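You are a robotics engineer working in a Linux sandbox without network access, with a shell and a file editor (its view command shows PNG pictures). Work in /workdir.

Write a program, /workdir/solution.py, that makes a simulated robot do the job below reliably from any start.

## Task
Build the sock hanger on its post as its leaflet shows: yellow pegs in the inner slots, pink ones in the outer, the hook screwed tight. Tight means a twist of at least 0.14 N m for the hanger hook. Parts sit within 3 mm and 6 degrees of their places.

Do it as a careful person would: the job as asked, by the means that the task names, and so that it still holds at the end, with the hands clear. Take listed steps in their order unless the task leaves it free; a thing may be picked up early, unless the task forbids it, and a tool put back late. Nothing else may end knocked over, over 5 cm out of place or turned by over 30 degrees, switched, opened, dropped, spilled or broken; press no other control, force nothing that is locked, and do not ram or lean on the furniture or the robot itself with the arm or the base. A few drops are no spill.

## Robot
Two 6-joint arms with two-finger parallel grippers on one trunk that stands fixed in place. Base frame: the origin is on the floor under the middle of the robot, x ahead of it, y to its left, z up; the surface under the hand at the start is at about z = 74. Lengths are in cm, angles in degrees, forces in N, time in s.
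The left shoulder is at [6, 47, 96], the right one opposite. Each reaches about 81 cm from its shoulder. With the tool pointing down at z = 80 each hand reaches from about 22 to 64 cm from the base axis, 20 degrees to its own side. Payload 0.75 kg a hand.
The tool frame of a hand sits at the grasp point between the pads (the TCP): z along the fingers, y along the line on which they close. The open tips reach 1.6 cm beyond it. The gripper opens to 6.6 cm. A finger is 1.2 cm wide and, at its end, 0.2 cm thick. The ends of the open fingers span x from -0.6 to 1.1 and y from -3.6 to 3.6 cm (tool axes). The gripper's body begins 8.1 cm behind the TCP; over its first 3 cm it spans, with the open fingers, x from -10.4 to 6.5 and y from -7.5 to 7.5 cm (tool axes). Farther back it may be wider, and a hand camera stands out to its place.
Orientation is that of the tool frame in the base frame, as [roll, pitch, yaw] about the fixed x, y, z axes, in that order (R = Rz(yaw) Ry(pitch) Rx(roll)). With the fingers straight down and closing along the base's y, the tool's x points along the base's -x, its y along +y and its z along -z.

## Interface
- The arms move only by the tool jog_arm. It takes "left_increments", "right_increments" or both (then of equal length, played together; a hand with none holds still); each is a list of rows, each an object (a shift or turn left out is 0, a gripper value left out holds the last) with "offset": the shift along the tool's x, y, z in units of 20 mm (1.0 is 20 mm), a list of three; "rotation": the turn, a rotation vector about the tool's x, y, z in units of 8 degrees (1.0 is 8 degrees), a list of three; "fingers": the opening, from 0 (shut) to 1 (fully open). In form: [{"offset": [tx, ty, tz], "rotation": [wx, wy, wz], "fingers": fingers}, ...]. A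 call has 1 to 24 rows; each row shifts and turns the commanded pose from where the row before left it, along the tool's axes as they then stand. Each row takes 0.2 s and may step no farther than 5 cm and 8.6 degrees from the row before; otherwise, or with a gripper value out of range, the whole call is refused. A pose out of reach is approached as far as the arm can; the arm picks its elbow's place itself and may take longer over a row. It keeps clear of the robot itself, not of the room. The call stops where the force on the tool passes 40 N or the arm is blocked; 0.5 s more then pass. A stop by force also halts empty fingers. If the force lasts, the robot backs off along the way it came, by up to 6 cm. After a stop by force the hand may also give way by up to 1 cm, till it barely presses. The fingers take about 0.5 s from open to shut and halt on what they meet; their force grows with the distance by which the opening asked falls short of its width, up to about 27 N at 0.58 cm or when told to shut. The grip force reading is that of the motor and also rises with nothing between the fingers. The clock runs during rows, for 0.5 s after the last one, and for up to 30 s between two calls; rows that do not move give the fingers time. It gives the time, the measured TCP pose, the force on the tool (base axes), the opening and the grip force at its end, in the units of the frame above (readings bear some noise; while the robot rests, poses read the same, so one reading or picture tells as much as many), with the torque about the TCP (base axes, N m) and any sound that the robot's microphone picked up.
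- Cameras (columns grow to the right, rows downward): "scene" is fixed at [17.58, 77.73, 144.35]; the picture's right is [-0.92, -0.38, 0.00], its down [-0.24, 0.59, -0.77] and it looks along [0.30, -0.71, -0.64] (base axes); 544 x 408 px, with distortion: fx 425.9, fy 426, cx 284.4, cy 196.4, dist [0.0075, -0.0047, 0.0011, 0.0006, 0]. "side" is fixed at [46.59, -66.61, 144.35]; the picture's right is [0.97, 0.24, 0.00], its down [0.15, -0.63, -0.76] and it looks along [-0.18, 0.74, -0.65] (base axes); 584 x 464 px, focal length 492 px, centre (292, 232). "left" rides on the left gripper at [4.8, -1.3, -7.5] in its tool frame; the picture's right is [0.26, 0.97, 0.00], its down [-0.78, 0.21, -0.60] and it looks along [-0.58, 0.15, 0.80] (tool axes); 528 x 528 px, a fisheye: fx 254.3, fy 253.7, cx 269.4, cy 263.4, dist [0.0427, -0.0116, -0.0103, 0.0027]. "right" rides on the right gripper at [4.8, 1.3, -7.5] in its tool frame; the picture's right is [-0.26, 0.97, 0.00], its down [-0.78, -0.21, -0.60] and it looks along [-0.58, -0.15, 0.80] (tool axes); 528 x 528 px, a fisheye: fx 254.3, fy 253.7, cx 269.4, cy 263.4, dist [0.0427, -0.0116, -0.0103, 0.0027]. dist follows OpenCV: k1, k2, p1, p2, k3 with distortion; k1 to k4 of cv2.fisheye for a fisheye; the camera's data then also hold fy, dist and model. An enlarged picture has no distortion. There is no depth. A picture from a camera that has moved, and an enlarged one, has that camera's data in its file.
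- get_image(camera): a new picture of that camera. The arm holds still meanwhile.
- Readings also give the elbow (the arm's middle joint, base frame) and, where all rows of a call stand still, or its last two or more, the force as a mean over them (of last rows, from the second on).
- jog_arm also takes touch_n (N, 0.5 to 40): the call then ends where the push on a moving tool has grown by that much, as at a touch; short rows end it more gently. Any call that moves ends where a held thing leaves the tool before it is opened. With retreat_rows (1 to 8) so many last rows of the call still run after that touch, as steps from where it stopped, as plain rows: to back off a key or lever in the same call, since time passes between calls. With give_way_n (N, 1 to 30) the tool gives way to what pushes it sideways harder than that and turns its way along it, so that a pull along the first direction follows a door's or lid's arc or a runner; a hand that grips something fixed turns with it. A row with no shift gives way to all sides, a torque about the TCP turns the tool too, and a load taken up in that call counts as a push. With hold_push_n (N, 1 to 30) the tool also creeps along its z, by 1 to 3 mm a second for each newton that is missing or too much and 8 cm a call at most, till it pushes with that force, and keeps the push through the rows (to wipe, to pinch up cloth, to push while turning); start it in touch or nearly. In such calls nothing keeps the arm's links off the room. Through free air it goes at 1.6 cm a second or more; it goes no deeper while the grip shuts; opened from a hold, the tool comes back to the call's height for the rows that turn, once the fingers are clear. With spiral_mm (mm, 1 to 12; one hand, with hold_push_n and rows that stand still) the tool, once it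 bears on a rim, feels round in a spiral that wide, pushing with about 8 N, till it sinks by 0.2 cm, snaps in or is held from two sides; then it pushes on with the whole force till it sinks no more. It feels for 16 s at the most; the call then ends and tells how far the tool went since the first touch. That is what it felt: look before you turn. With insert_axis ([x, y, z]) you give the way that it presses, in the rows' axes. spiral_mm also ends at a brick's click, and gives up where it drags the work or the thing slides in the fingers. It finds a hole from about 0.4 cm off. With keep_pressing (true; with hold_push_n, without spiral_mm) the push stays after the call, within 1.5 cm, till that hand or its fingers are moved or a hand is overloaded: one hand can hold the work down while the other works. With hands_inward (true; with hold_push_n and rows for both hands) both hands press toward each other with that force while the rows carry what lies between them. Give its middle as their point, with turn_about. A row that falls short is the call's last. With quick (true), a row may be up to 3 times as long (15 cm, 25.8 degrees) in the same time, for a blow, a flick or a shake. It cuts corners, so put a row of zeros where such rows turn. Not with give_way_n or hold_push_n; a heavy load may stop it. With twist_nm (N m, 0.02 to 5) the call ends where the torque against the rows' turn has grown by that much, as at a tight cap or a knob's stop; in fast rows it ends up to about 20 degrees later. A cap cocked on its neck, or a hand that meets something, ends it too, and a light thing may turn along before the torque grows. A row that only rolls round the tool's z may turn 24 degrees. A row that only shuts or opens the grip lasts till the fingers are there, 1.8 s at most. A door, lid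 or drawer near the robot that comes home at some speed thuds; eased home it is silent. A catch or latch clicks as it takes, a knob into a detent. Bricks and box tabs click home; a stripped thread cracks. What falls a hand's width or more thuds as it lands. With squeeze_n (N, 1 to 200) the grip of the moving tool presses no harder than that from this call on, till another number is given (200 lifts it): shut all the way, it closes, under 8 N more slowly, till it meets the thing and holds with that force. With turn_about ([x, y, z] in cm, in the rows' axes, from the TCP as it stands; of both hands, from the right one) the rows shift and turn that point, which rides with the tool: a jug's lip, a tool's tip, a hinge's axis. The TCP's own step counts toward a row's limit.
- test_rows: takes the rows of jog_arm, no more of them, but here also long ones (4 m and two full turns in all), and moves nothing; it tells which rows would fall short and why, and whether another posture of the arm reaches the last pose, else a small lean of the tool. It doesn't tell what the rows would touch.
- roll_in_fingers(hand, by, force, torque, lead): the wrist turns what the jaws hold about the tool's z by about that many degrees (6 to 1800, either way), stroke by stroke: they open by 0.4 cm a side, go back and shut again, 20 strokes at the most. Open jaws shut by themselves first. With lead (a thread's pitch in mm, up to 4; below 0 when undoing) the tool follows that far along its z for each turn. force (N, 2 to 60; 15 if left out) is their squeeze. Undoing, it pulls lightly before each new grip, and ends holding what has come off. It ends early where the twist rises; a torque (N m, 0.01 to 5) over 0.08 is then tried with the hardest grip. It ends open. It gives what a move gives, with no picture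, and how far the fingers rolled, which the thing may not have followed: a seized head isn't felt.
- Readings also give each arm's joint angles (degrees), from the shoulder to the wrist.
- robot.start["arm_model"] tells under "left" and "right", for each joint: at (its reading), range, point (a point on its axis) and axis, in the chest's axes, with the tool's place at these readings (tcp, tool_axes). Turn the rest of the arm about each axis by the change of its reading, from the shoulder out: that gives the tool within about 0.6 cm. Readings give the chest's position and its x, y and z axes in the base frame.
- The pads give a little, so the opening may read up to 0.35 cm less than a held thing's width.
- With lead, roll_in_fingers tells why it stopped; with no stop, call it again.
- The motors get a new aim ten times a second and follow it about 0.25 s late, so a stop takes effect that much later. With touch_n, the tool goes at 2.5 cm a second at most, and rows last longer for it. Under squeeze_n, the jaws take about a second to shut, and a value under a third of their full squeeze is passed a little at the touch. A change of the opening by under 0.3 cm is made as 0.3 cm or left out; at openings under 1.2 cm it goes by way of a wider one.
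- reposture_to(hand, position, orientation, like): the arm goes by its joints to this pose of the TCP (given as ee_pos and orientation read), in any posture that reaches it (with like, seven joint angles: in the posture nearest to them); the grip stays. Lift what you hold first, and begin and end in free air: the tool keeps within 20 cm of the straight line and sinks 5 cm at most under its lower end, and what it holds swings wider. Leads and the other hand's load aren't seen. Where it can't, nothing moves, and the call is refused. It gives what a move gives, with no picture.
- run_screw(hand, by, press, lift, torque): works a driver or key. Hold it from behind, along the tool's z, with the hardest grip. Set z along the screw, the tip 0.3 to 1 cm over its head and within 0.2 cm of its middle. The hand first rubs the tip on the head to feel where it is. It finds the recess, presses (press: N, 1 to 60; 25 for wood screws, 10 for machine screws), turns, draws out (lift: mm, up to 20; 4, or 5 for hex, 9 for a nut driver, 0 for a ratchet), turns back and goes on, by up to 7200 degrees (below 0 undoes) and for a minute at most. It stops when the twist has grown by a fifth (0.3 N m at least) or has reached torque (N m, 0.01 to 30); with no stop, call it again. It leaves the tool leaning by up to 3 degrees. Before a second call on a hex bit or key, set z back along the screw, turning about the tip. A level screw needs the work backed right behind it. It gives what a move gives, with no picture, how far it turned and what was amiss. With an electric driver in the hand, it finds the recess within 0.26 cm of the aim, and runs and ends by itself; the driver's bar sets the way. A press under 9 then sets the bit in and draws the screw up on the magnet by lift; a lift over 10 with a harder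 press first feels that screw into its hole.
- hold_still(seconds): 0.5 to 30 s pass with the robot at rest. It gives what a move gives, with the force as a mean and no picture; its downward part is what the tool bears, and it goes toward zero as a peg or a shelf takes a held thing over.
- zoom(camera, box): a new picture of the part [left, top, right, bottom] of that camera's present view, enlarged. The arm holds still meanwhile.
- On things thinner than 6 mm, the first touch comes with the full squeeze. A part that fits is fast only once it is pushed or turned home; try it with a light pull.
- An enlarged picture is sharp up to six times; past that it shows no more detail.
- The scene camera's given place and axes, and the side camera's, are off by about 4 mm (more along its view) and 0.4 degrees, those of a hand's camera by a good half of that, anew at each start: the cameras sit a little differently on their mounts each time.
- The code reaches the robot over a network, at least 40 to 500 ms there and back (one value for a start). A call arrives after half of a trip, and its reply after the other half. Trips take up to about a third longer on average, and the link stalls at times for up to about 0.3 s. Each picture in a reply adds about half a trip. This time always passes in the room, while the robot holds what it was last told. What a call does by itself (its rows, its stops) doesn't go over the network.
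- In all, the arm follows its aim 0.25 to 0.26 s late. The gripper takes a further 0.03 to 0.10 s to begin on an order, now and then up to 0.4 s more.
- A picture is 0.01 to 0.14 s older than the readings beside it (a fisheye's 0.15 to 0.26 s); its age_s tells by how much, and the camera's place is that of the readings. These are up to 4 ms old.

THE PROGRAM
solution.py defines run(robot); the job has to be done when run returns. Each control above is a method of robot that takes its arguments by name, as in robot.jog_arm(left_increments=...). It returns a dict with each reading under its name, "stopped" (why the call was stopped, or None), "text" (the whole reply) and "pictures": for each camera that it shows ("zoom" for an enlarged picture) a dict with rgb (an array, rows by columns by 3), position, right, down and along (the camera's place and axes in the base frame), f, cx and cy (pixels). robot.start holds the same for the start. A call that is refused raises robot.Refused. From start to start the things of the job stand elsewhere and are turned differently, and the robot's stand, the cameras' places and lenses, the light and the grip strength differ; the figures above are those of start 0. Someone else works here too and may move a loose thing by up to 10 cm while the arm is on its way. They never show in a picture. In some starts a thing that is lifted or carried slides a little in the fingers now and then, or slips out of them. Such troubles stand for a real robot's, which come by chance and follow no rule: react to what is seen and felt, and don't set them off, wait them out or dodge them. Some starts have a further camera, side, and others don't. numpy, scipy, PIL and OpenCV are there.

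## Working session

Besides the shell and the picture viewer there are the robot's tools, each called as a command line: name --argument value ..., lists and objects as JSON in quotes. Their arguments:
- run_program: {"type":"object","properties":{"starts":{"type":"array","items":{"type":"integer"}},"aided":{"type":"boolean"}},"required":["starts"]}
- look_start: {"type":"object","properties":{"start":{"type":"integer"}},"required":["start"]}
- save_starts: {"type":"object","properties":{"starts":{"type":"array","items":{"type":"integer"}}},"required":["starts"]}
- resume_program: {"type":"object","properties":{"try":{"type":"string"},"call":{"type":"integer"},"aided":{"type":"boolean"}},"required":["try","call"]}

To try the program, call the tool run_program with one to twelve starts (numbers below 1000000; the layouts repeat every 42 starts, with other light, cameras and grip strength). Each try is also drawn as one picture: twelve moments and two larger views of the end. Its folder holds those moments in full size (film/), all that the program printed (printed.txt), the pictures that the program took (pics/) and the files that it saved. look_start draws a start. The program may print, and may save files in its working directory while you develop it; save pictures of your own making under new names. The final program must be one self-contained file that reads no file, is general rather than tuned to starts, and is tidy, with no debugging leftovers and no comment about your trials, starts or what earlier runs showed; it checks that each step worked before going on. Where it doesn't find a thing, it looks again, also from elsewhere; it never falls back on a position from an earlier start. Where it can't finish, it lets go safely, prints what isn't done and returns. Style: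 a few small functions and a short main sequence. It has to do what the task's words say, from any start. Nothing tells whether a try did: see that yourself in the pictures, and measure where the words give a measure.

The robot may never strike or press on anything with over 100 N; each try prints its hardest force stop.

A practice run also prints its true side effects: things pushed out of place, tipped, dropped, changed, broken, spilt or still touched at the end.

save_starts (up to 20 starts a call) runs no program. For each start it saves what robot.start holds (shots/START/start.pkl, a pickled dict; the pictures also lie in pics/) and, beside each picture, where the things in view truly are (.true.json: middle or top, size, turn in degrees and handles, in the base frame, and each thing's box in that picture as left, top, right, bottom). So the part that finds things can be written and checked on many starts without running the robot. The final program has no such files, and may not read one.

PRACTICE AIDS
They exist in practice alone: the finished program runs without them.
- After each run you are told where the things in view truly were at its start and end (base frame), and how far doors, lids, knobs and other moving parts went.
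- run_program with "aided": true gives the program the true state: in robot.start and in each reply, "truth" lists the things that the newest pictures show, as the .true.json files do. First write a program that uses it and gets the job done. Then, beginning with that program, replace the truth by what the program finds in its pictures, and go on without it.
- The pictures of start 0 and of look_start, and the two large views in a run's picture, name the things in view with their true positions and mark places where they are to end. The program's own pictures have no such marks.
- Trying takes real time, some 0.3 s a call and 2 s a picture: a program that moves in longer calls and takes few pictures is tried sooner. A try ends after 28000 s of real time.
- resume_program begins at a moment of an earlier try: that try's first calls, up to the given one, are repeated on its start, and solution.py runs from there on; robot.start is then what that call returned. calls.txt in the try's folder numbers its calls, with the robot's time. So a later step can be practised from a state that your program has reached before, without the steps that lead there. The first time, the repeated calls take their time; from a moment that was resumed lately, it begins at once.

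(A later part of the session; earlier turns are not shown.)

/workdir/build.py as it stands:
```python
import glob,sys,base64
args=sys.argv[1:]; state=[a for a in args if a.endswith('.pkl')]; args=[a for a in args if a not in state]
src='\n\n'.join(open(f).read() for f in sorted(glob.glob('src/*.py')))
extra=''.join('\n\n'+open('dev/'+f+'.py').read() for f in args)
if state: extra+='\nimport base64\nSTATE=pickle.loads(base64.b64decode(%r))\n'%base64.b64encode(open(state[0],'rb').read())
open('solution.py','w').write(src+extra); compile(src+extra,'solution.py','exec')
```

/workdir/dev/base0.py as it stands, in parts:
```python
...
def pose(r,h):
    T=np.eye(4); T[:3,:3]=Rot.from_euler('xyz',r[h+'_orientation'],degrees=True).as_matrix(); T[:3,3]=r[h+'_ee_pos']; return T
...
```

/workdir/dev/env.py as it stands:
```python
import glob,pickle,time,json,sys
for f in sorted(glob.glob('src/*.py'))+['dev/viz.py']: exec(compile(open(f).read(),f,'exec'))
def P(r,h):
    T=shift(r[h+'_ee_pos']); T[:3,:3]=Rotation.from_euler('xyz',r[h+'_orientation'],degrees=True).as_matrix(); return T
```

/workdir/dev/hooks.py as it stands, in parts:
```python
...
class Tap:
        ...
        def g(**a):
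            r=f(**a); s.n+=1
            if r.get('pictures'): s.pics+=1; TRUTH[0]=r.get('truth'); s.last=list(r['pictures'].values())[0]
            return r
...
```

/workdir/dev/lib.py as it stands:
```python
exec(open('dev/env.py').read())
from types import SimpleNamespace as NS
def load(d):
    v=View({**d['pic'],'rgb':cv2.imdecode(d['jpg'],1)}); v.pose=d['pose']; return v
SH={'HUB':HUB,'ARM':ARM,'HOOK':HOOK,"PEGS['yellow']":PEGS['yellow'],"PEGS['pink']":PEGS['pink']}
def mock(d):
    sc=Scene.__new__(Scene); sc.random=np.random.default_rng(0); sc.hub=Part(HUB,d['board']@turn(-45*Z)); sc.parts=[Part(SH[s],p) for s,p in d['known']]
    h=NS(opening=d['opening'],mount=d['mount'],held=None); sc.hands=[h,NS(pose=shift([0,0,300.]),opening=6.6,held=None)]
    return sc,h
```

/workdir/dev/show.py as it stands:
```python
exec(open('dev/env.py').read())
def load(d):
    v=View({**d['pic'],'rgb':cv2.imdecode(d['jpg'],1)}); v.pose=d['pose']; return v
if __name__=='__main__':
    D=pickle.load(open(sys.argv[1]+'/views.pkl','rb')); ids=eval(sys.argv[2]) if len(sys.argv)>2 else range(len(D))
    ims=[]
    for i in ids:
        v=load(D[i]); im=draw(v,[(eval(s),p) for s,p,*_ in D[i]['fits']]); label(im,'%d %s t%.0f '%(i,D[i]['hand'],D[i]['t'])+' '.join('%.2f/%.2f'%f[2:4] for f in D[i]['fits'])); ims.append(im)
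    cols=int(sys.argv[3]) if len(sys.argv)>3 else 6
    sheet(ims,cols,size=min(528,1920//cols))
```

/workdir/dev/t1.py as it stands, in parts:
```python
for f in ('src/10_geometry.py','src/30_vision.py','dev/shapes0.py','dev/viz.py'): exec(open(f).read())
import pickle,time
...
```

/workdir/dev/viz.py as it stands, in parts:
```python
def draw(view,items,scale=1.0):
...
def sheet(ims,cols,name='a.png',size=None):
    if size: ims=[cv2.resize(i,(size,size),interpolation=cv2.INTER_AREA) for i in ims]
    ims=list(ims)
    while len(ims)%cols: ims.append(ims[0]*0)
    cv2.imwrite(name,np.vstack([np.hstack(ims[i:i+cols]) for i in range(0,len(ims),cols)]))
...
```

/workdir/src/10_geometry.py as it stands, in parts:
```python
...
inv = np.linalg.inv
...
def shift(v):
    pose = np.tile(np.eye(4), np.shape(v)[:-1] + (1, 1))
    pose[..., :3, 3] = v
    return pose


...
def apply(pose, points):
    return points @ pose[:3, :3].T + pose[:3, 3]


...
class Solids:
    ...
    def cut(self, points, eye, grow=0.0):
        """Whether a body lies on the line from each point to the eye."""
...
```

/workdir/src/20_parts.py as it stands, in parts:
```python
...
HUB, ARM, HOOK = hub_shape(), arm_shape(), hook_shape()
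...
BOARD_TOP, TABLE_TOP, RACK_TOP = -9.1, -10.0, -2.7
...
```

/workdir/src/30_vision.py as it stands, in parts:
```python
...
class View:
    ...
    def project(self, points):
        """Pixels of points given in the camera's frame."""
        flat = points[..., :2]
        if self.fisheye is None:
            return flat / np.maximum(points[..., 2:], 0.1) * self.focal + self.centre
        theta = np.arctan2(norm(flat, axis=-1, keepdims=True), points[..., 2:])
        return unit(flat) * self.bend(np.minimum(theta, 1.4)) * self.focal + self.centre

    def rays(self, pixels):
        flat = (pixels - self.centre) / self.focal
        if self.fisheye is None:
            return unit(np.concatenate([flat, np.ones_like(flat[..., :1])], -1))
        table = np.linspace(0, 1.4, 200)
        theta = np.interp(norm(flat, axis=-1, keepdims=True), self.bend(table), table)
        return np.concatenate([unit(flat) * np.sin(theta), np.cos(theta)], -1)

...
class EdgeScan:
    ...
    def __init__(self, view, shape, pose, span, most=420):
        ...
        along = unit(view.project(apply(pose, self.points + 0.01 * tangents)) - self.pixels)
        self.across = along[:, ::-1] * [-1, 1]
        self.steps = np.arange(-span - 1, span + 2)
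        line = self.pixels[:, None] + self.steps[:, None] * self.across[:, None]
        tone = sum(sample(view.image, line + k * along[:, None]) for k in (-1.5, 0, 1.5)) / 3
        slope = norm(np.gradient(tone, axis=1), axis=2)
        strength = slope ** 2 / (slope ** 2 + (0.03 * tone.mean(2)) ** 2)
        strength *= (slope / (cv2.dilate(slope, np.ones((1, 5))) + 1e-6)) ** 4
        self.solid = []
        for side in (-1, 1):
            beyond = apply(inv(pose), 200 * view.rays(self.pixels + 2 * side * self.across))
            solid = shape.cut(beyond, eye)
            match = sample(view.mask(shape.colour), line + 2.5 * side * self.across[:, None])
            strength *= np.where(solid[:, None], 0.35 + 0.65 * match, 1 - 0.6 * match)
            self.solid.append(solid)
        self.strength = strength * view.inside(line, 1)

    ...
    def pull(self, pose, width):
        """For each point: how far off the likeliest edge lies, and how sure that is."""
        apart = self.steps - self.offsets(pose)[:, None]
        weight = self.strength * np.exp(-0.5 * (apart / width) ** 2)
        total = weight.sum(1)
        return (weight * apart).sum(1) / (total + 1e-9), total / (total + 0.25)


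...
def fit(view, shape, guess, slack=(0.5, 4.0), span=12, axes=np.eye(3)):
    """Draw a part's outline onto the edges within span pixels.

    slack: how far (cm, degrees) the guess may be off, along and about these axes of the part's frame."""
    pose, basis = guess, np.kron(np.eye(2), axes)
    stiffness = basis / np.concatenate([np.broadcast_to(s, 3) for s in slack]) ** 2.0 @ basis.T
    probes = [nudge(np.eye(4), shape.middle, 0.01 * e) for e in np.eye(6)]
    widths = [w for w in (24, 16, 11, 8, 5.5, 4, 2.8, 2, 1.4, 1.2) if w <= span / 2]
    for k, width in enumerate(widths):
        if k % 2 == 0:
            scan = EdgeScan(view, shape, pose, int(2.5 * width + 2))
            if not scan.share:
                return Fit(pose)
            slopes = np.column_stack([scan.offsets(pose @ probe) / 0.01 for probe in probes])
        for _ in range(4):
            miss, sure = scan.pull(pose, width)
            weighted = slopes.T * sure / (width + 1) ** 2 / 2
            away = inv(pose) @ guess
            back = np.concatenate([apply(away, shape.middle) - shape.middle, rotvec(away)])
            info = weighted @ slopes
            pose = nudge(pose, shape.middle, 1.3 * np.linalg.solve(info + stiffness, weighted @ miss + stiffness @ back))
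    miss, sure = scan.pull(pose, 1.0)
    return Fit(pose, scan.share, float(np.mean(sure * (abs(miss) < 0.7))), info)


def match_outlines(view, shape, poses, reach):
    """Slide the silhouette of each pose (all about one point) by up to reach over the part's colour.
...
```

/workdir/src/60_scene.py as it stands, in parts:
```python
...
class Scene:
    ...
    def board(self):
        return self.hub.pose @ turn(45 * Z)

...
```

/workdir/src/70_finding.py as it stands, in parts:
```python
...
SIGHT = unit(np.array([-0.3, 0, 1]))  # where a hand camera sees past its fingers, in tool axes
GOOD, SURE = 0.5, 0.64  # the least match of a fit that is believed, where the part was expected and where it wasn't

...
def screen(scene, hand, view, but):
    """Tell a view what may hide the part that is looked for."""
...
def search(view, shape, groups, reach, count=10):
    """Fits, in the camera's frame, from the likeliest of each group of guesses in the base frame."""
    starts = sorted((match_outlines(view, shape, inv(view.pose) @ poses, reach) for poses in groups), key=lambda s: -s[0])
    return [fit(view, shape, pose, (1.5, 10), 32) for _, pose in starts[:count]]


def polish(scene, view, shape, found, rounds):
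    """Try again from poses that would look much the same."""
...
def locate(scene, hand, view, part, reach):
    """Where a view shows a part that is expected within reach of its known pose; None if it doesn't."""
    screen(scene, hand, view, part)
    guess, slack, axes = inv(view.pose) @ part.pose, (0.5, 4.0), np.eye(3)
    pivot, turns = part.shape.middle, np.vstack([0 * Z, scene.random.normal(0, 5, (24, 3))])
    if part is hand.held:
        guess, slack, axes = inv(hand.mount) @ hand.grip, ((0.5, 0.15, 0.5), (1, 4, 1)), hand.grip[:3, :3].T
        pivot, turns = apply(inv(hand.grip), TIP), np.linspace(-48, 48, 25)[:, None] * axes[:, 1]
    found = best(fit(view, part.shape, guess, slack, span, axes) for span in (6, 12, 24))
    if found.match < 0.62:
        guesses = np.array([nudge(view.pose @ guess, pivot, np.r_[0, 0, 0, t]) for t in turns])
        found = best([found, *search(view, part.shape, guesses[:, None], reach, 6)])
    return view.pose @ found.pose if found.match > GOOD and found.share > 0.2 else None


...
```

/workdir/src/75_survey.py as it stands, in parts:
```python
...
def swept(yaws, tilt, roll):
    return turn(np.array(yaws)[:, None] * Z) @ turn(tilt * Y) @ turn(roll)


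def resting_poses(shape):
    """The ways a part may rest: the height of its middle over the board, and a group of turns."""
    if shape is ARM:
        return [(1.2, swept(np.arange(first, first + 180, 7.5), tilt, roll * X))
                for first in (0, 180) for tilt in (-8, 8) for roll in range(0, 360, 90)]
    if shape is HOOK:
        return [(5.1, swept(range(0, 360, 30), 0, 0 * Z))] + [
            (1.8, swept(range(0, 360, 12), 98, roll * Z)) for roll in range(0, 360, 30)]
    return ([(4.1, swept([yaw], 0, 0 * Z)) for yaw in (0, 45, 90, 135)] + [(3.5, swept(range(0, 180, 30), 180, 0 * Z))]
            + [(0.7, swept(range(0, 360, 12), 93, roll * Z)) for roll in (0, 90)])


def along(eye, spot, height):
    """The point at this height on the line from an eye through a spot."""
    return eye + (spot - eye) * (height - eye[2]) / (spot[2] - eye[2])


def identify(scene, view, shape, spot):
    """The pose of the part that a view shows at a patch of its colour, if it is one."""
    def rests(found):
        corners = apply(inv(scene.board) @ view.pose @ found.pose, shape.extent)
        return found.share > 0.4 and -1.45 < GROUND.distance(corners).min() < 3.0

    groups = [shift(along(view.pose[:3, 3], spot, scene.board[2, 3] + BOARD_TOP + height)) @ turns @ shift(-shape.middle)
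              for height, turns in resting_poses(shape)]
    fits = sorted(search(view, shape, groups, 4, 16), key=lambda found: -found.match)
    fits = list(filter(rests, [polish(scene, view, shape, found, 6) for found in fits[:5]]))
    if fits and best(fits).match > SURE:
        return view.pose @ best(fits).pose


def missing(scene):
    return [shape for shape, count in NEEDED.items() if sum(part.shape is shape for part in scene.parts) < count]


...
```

View /workdir/a.png

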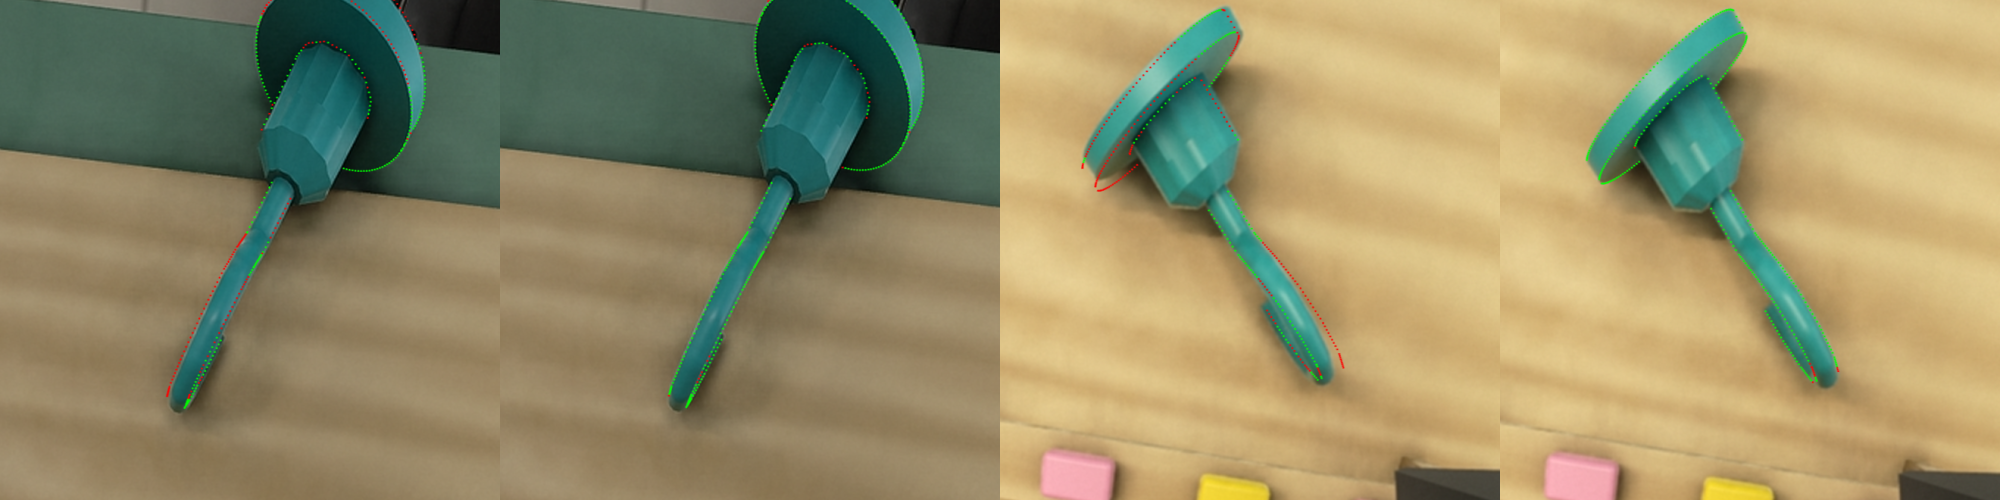

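```bash
cd /workdir && python - <<'E'
s=open('src/30_vision.py').read()
s=s.replace("""        self.solid = []
        for side in (-1, 1):
            beyond = apply(inv(pose), 200 * view.rays(self.pixels + 2 * side * self.across))
            solid = shape.cut(beyond, eye)
""","""        self.inner = True
        for side in (-1, 1):
            beyond = apply(inv(pose), 200 * view.rays(self.pixels + 2 * side * self.across))
            solid = shape.cut(beyond, eye)
""").replace("            self.solid.append(solid)\n","            self.inner &= solid\n")
s=s.replace("""        return (weight * apart).sum(1) / (total + 1e-9), total / (total + 0.25)
""","""        return (weight * apart).sum(1) / (total + 1e-9), total / (total + 0.25) * (~self.inner | (width < 5))
""")
open('src/30_vision.py','w').write(s)
s=open('src/75_survey.py').read()
a=s.index('def resting_poses'); b=s.index('def along')
s=s[:a]+'''def resting_turns(shape):
    """The ways a part may rest, in groups."""
    if shape is ARM:
        return [swept(np.arange(first, first + 180, 7.5), tilt, roll * X)
                for first in (0, 180) for tilt in (-8, 8) for roll in range(0, 360, 90)]
    if shape is HOOK:
        return [swept(range(0, 360, 30), 0, 0 * Z)] + [
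            swept(range(0, 360, 12), tilt, roll * Z) for roll in range(0, 360, 30) for tilt in (89, 103)]
    return ([swept([yaw], 0, 0 * Z) for yaw in (0, 45, 90, 135)] + [swept(range(0, 180, 30), 180, 0 * Z)]
            + [swept(range(0, 360, 12), 93, roll * Z) for roll in (0, 90)])


'''+s[b:]
a=s.index('    groups = [shift(along'); b=s.index('    fits = sorted(search')
s=s[:a]+'''    groups = []
    for turns in resting_turns(shape):
        height = scene.board[2, 3] + BOARD_TOP - apply(turns[0], shape.extent - shape.middle)[:, 2].min()
        groups.append(shift(along(view.pose[:3, 3], spot, height)) @ turns @ shift(-shape.middle))
'''+s[b:]
open('src/75_survey.py','w').write(s)
E
python dev/u6.py 'runs/019_*' | cut -c1-110
```

```text
9_start0 15 hanger arm m 0.37 s 1.00 [-9.49 -8.95  0.48] tilt 91 0 1.6s
9_start0 16 hanger arm m 0.77 s 1.00 [-0.45 -0.07  0.04] tilt 1 0 1.5s
9_start0 17 hanger arm m 0.41 s 0.91 [1.78 7.   7.19] tilt 117 9 1.5s
9_start0 18 hanger arm m 0.76 s 1.00 [-0.32  0.12 -0.1 ] tilt 72 72 1.5s
9_start0 19 none
9_start0 21 none
9_start0 22 hook m 0.69 s 0.92 [-0.3  -0.13 -0.13] tilt 3 0 2.3s
9_start0 23 yellow peg m 0.84 s 0.52 [-0.25  0.31 -0.34] tilt 0 0 0.6s
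9_start0 24 yellow peg m 0.72 s 0.71 [-0.37  0.19 -0.  ] tilt 0 0 0.7s
9_start0 26 none
9_start2 15 hanger arm m 0.78 s 0.93 [ 0.22 -0.21  0.23] tilt 8 0 1.4s
9_start2 16 hanger arm m 0.78 s 1.00 [ 0.08 -0.19  0.17] tilt 13 13 1.5s
9_start2 17 hanger arm m 0.37 s 0.78 [-3.34 -8.7   4.36] tilt 88 13 1.8s
9_start2 18 hanger arm m 0.81 s 0.64 [ 0.09 -0.27  0.03] tilt 179 180 1.5s
9_start2 20 hanger arm m 0.55 s 0.87 [-32.16 -41.22   3.98] tilt 116 9 1.4s
9_start2 21 hook m 0.78 s 1.00 [-0.03 -0.1   0.01] tilt 85 85 2.3s
9_start2 22 yellow peg m 0.82 s 0.50 [ 0.28 -0.05 -0.43] tilt 0 0 0.7s
9_start2 23 yellow peg m 0.76 s 0.55 [ 0.27 -0.25 -0.47] tilt 1 0 0.7s
9_start2 32 hook m 0.81 s 0.95 [-0.   -0.14 -0.03] tilt 85 85 2.4s
9_start2 33 yellow peg m 0.84 s 0.42 [ 0.29 -0.81 -0.69] tilt 2 0 0.6s
9_start2 34 pink peg m 0.77 s 0.58 [ 0.48 -0.53 -0.61] tilt 2 0 2.0s
9_start2 36 hook m 0.81 s 0.98 [-0.03 -0.12  0.08] tilt 85 85 2.4s
9_start2 37 pink peg m 0.73 s 0.76 [ 0.01 -0.18  0.03] tilt 0 0 1.5s
9_start2 38 pink peg m 0.77 s 0.53 [ 0.49 -0.41 -0.71] tilt 1 0 1.6s
9_start2 42 hook m 0.80 s 1.00 [-0.05 -0.15  0.15] tilt 84 85 2.0s
9_start4 15 hanger arm m 0.60 s 0.91 [-15.57 -14.78   3.53] tilt 120 14 1.2s
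9_start4 16 hanger arm m 0.83 s 0.98 [-0.09 -0.51 -0.16] tilt 9 9 1.3s
9_start4 17 hanger arm m 0.76 s 0.95 [ 0.05 -0.34 -0.11] tilt 16 17 1.2s
9_start4 18 hanger arm m 0.79 s 0.92 [-0.06 -0.36  0.01] tilt 15 14 1.3s
9_start4 19 hanger arm m 0.67 s 1.00 [2.3  0.07 2.53] tilt 84 90 1.2s
9_start4 21 hook m 0.77 s 0.92 [-0.39 -0.55 -0.13] tilt 92 92 2.0s
9_start4 22 yellow peg m 0.84 s 0.52 [-0.08 -0.45 -0.52] tilt 0 0 0.6s
9_start4 23 yellow peg m 0.80 s 0.53 [-0.05 -0.67 -0.65] tilt 1 0 0.6s
9_start4 31 yellow peg m 0.39 s 0.62 [-0.47 -0.47  0.16] tilt 6 0 0.6s
```

```bash
cd /workdir && cat > dev/u9.py <<'E'
exec(open('dev/lib.py').read())
ims=[]
for run,i in (('runs/019_start4',19),):
    D=pickle.load(open(run+'/views.pkl','rb')); d=D[i]; sc,h=mock(d); v=load(d); screen(sc,h,v,None)
    t=[t for t in d['truth'] if 'arm' in t['name']][0]; print(t)
    groups=[shift(np.array(t['centre'])+0.1*Z)@swept(range(0,360,2),tilt,roll*X)@shift(-ARM.middle) for roll in (90,270) for tilt in (-4,0,4)]
    starts = sorted((match_outlines(v, ARM, inv(v.pose) @ poses, 2) for poses in groups), key=lambda s: -s[0])
    fs=[fit(v,ARM,p,(0.3,5),16) for s,p in starts[:4]]
    for (s,p),f in zip(starts,fs): print('%.1f %.2f'%(s,f.match),apply(v.pose@f.pose,ARM.middle)-t['centre'],(v.pose@f.pose)[2,:3])
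    for p in (starts[0][1],fs[0].pose):
        im=draw(v,[(ARM,p)],3); c=(v.project(apply(p,ARM.middle))*3).astype(int); r=480; x0,y0=np.clip(c-r,0,1584-2*r); ims.append(im[y0:y0+2*r,x0:x0+2*r])
sheet(ims,2,size=800)
E
python dev/u9.py
```

```text
{'name': 'hanger arm', 'centre': [35.1, 31.4, 76.0], 'size': [13.7, 2.2, 3.0], 'yaw': 113.0, 'tilt': 90, 'foot_top_z': [74.9, 77.1]}
17.3 0.58 [ 0.06 -0.18 -0.13] [0.01 1.   0.02]
17.2 0.59 [ 0.08 -0.19 -0.08] [0.   1.   0.01]
17.0 0.59 [ 0.09 -0.2  -0.01] [-0.01  1.    0.01]
10.4 0.52 [ 0.1  -0.22  0.05] [ 0.01 -1.    0.  ]
```

View /workdir/a.png

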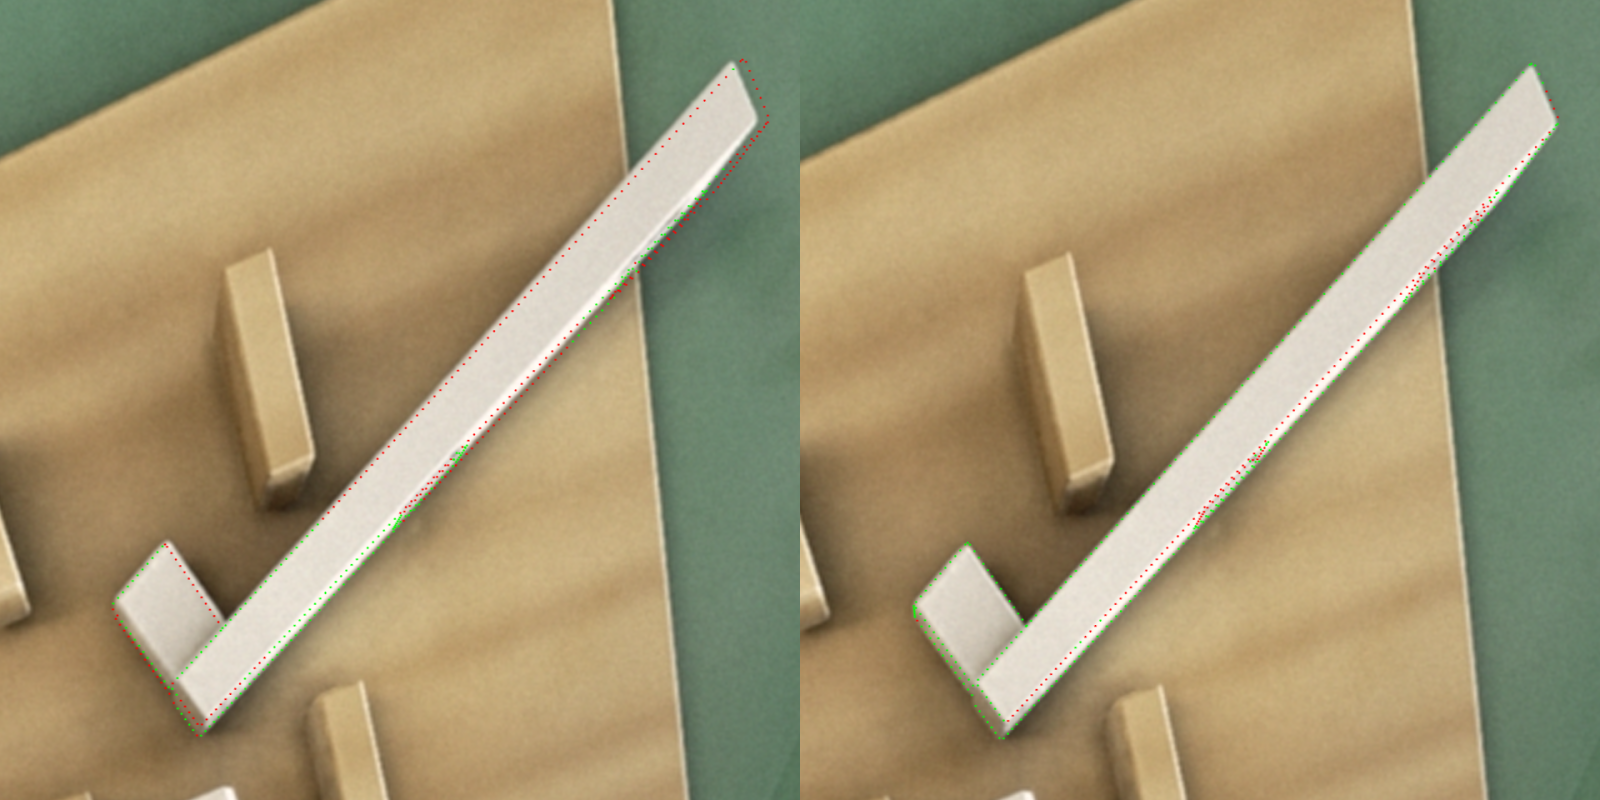

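```bash
cd /workdir && python - <<'E'
s=open('src/30_vision.py').read()
s=s.replace("float(np.mean(sure * (abs(miss) < 0.7))), info)","np.average(sure * (abs(miss) < 0.8), weights=1 - 0.7 * scan.inner), info)")
open('src/30_vision.py','w').write(s)
E
python dev/u6.py 'runs/019_*' | cut -c1-110
```

```text
9_start0 15 hanger arm m 0.44 s 1.00 [-10.04  -7.11  -0.33] tilt 96 0 1.2s
9_start0 16 hanger arm m 0.81 s 1.00 [-0.45 -0.07  0.04] tilt 1 0 1.1s
9_start0 17 hanger arm m 0.44 s 0.86 [5.87 5.44 2.09] tilt 173 9 1.1s
9_start0 18 hanger arm m 0.78 s 1.00 [-0.3   0.11 -0.15] tilt 72 72 1.1s
9_start0 19 none
9_start0 21 none
9_start0 22 hook m 0.76 s 0.93 [-0.2  -0.44 -0.15] tilt 7 0 2.0s
9_start0 23 yellow peg m 0.84 s 0.51 [-0.18  0.35 -0.49] tilt 1 0 0.6s
9_start0 24 yellow peg m 0.79 s 0.71 [-0.36  0.18 -0.02] tilt 0 0 0.6s
9_start0 26 none
9_start2 15 hanger arm m 0.82 s 0.93 [ 0.22 -0.21  0.23] tilt 8 0 1.2s
9_start2 16 hanger arm m 0.80 s 1.00 [ 0.08 -0.19  0.17] tilt 13 13 1.2s
9_start2 17 hanger arm m 0.42 s 0.78 [-3.04 -8.69  5.04] tilt 90 13 1.4s
9_start2 18 hanger arm m 0.82 s 0.65 [ 0.09 -0.27  0.03] tilt 179 180 1.2s
9_start2 20 hanger arm m 0.41 s 1.00 [-32.42 -45.42   2.58] tilt 38 9 1.3s
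9_start2 21 hook m 0.81 s 1.00 [-0.03 -0.1  -0.01] tilt 85 85 2.0s
9_start2 22 yellow peg m 0.83 s 0.51 [ 0.26 -0.07 -0.39] tilt 0 0 0.6s
9_start2 23 yellow peg m 0.79 s 0.68 [ 0.14 -0.21 -0.2 ] tilt 0 0 0.6s
9_start2 32 hook m 0.82 s 0.95 [-0.   -0.14 -0.03] tilt 85 85 2.1s
9_start2 33 yellow peg m 0.84 s 0.42 [ 0.29 -0.81 -0.69] tilt 2 0 0.6s
9_start2 34 pink peg m 0.79 s 0.58 [ 0.5  -0.55 -0.64] tilt 2 0 1.6s
9_start2 36 hook m 0.82 s 0.97 [-0.02 -0.11  0.11] tilt 85 85 1.9s
9_start2 37 pink peg m 0.77 s 0.76 [ 0.01 -0.18  0.03] tilt 0 0 1.4s
9_start2 38 pink peg m 0.79 s 0.52 [ 0.5  -0.42 -0.73] tilt 2 0 1.4s
9_start2 42 hook m 0.80 s 1.00 [-0.07 -0.11  0.08] tilt 84 85 1.8s
9_start4 15 hanger arm m 0.61 s 0.91 [-15.57 -14.78   3.53] tilt 120 14 1.1s
9_start4 16 hanger arm m 0.84 s 0.98 [-0.1  -0.5  -0.14] tilt 9 9 1.1s
9_start4 17 hanger arm m 0.80 s 0.95 [ 0.05 -0.34 -0.1 ] tilt 17 17 1.1s
9_start4 18 hanger arm m 0.83 s 0.92 [-0.06 -0.36  0.  ] tilt 15 14 1.2s
9_start4 19 hanger arm m 0.68 s 0.98 [ 2.4  -0.12  1.72] tilt 88 90 1.2s
9_start4 21 hook m 0.80 s 0.92 [-0.39 -0.55 -0.13] tilt 92 92 2.3s
9_start4 22 yellow peg m 0.85 s 0.52 [-0.08 -0.45 -0.52] tilt 0 0 0.7s
9_start4 23 yellow peg m 0.81 s 0.53 [-0.05 -0.66 -0.65] tilt 1 0 0.7s
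9_start4 31 yellow peg m 0.48 s 0.60 [-0.34 -1.09 -0.28] tilt 6 0 0.7s
```

```bash
cd /workdir && python dev/u9.py | tail -4; cat > dev/u8.py <<'E'
exec(open('dev/lib.py').read())
ims=[]
for run,i in (('runs/019_start4',19),):
    D=pickle.load(open(run+'/views.pkl','rb')); d=D[i]; sc,h=mock(d); v=load(d); shape=SH[d['fits'][0][0]]; screen(sc,h,v,None); spot=d['spot']
    groups = [shift(along(v.pose[:3, 3], spot, sc.board[2, 3] + BOARD_TOP - apply(turns[0], shape.extent - shape.middle)[:, 2].min())) @ turns @ shift(-shape.middle) for turns in resting_turns(shape)]
    starts = sorted((match_outlines(v, shape, inv(v.pose) @ poses, 4) for poses in groups), key=lambda s: -s[0])[:6]
    fs=[fit(v,shape,p,(1.5,10),32) for s,p in starts]
    for (s,p),f in zip(starts,fs):
        T=v.pose@f.pose; g=polish(sc,v,shape,f,6); U=v.pose@g.pose
        print(i,'%.1f'%s,'m %.2f s %.2f'%(f.match,f.share),apply(T,shape.middle),T[2,:3],'| %.2f'%g.match,apply(U,shape.middle),U[2,:3])
E
python dev/u8.py
```

```text
17.3 0.73 [ 0.06 -0.18 -0.13] [0.01 1.   0.02]
17.2 0.72 [ 0.08 -0.19 -0.08] [0.   1.   0.01]
17.0 0.72 [ 0.09 -0.2  -0.01] [-0.01  1.    0.01]
10.4 0.61 [ 0.1  -0.22  0.05] [ 0.01 -1.    0.  ]
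19 14.1 m 0.54 s 0.93 [35.29 31.11 76.38] [-0.04  1.   -0.02] | 0.73 [35.12 31.26 75.64] [0.02 1.   0.02]
19 14.0 m 0.60 s 0.89 [35.47 30.99 78.13] [ 0.14  0.99 -0.05] | 0.73 [35.09 31.3  75.52] [0.04 1.   0.03]
19 8.6 m 0.67 s 1.00 [35.74 30.45 78.56] [ 0.18 -0.98 -0.05] | 0.67 [35.88 30.24 79.21] [ 0.22 -0.97 -0.06]
19 6.7 m 0.65 s 0.92 [35.55 30.86 78.49] [ 0.03 -1.   -0.05] | 0.68 [35.57 30.82 79.13] [ 0.32 -0.94 -0.11]
19 6.5 m 0.67 s 1.00 [37.6  31.19 78.61] [0.2  0.98 0.05] | 0.70 [37.58 31.22 79.19] [0.28 0.95 0.1 ]
19 6.0 m 0.66 s 1.00 [37.51 31.33 78.17] [0.17 0.98 0.05] | 0.70 [37.48 31.3  78.55] [0.23 0.97 0.11]
```

```bash
cd /workdir && python - <<'E'
s=open('src/75_survey.py').read()
a=s.index('    fits = sorted(search'); b=s.index('def missing')
s=s[:a]+'''    fits = [polish(scene, view, shape, found, 5) for found in search(view, shape, groups, 4, 8)]
    fits = [found for found in fits if found.match > SURE and rests(found)]
    if fits:
        return view.pose @ max(fits, key=lambda f: f.match * match_outlines(view, shape, [f.pose], 0)[0]).pose


'''+s[b:]
open('src/75_survey.py','w').write(s)
s=open('src/70_finding.py').read()
s=s.replace("GOOD, SURE = 0.5, 0.64","GOOD, SURE = 0.55, 0.66").replace("if found.match < 0.62:","if found.match < SURE:")
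open('src/70_finding.py','w').write(s)
E
python dev/u6.py 'runs/019_*' | cut -c1-110 | awk '$0!~/m 0.[78]/ || /start4 19/' ; python build.py hooks x12
```

```text
9_start0 15 hanger arm m 0.42 s 0.95 [-6.09 -3.18  5.8 ] tilt 32 0 1.3s
9_start0 17 hanger arm m 0.36 s 0.97 [3.27 2.88 3.36] tilt 8 9 1.1s
9_start0 19 none
9_start0 21 none
9_start0 26 none
9_start2 17 hanger arm m 0.35 s 0.96 [ -4.16 -10.09   2.17] tilt 172 13 1.5s
9_start2 20 hanger arm m 0.43 s 0.93 [-32.38 -41.53   2.61] tilt 27 9 1.5s
9_start4 15 hanger arm m 0.44 s 1.00 [-16.72 -15.51   0.71] tilt 30 14 1.3s
9_start4 19 hanger arm m 0.75 s 0.92 [ 0.02 -0.14 -0.36] tilt 89 90 1.2s
```

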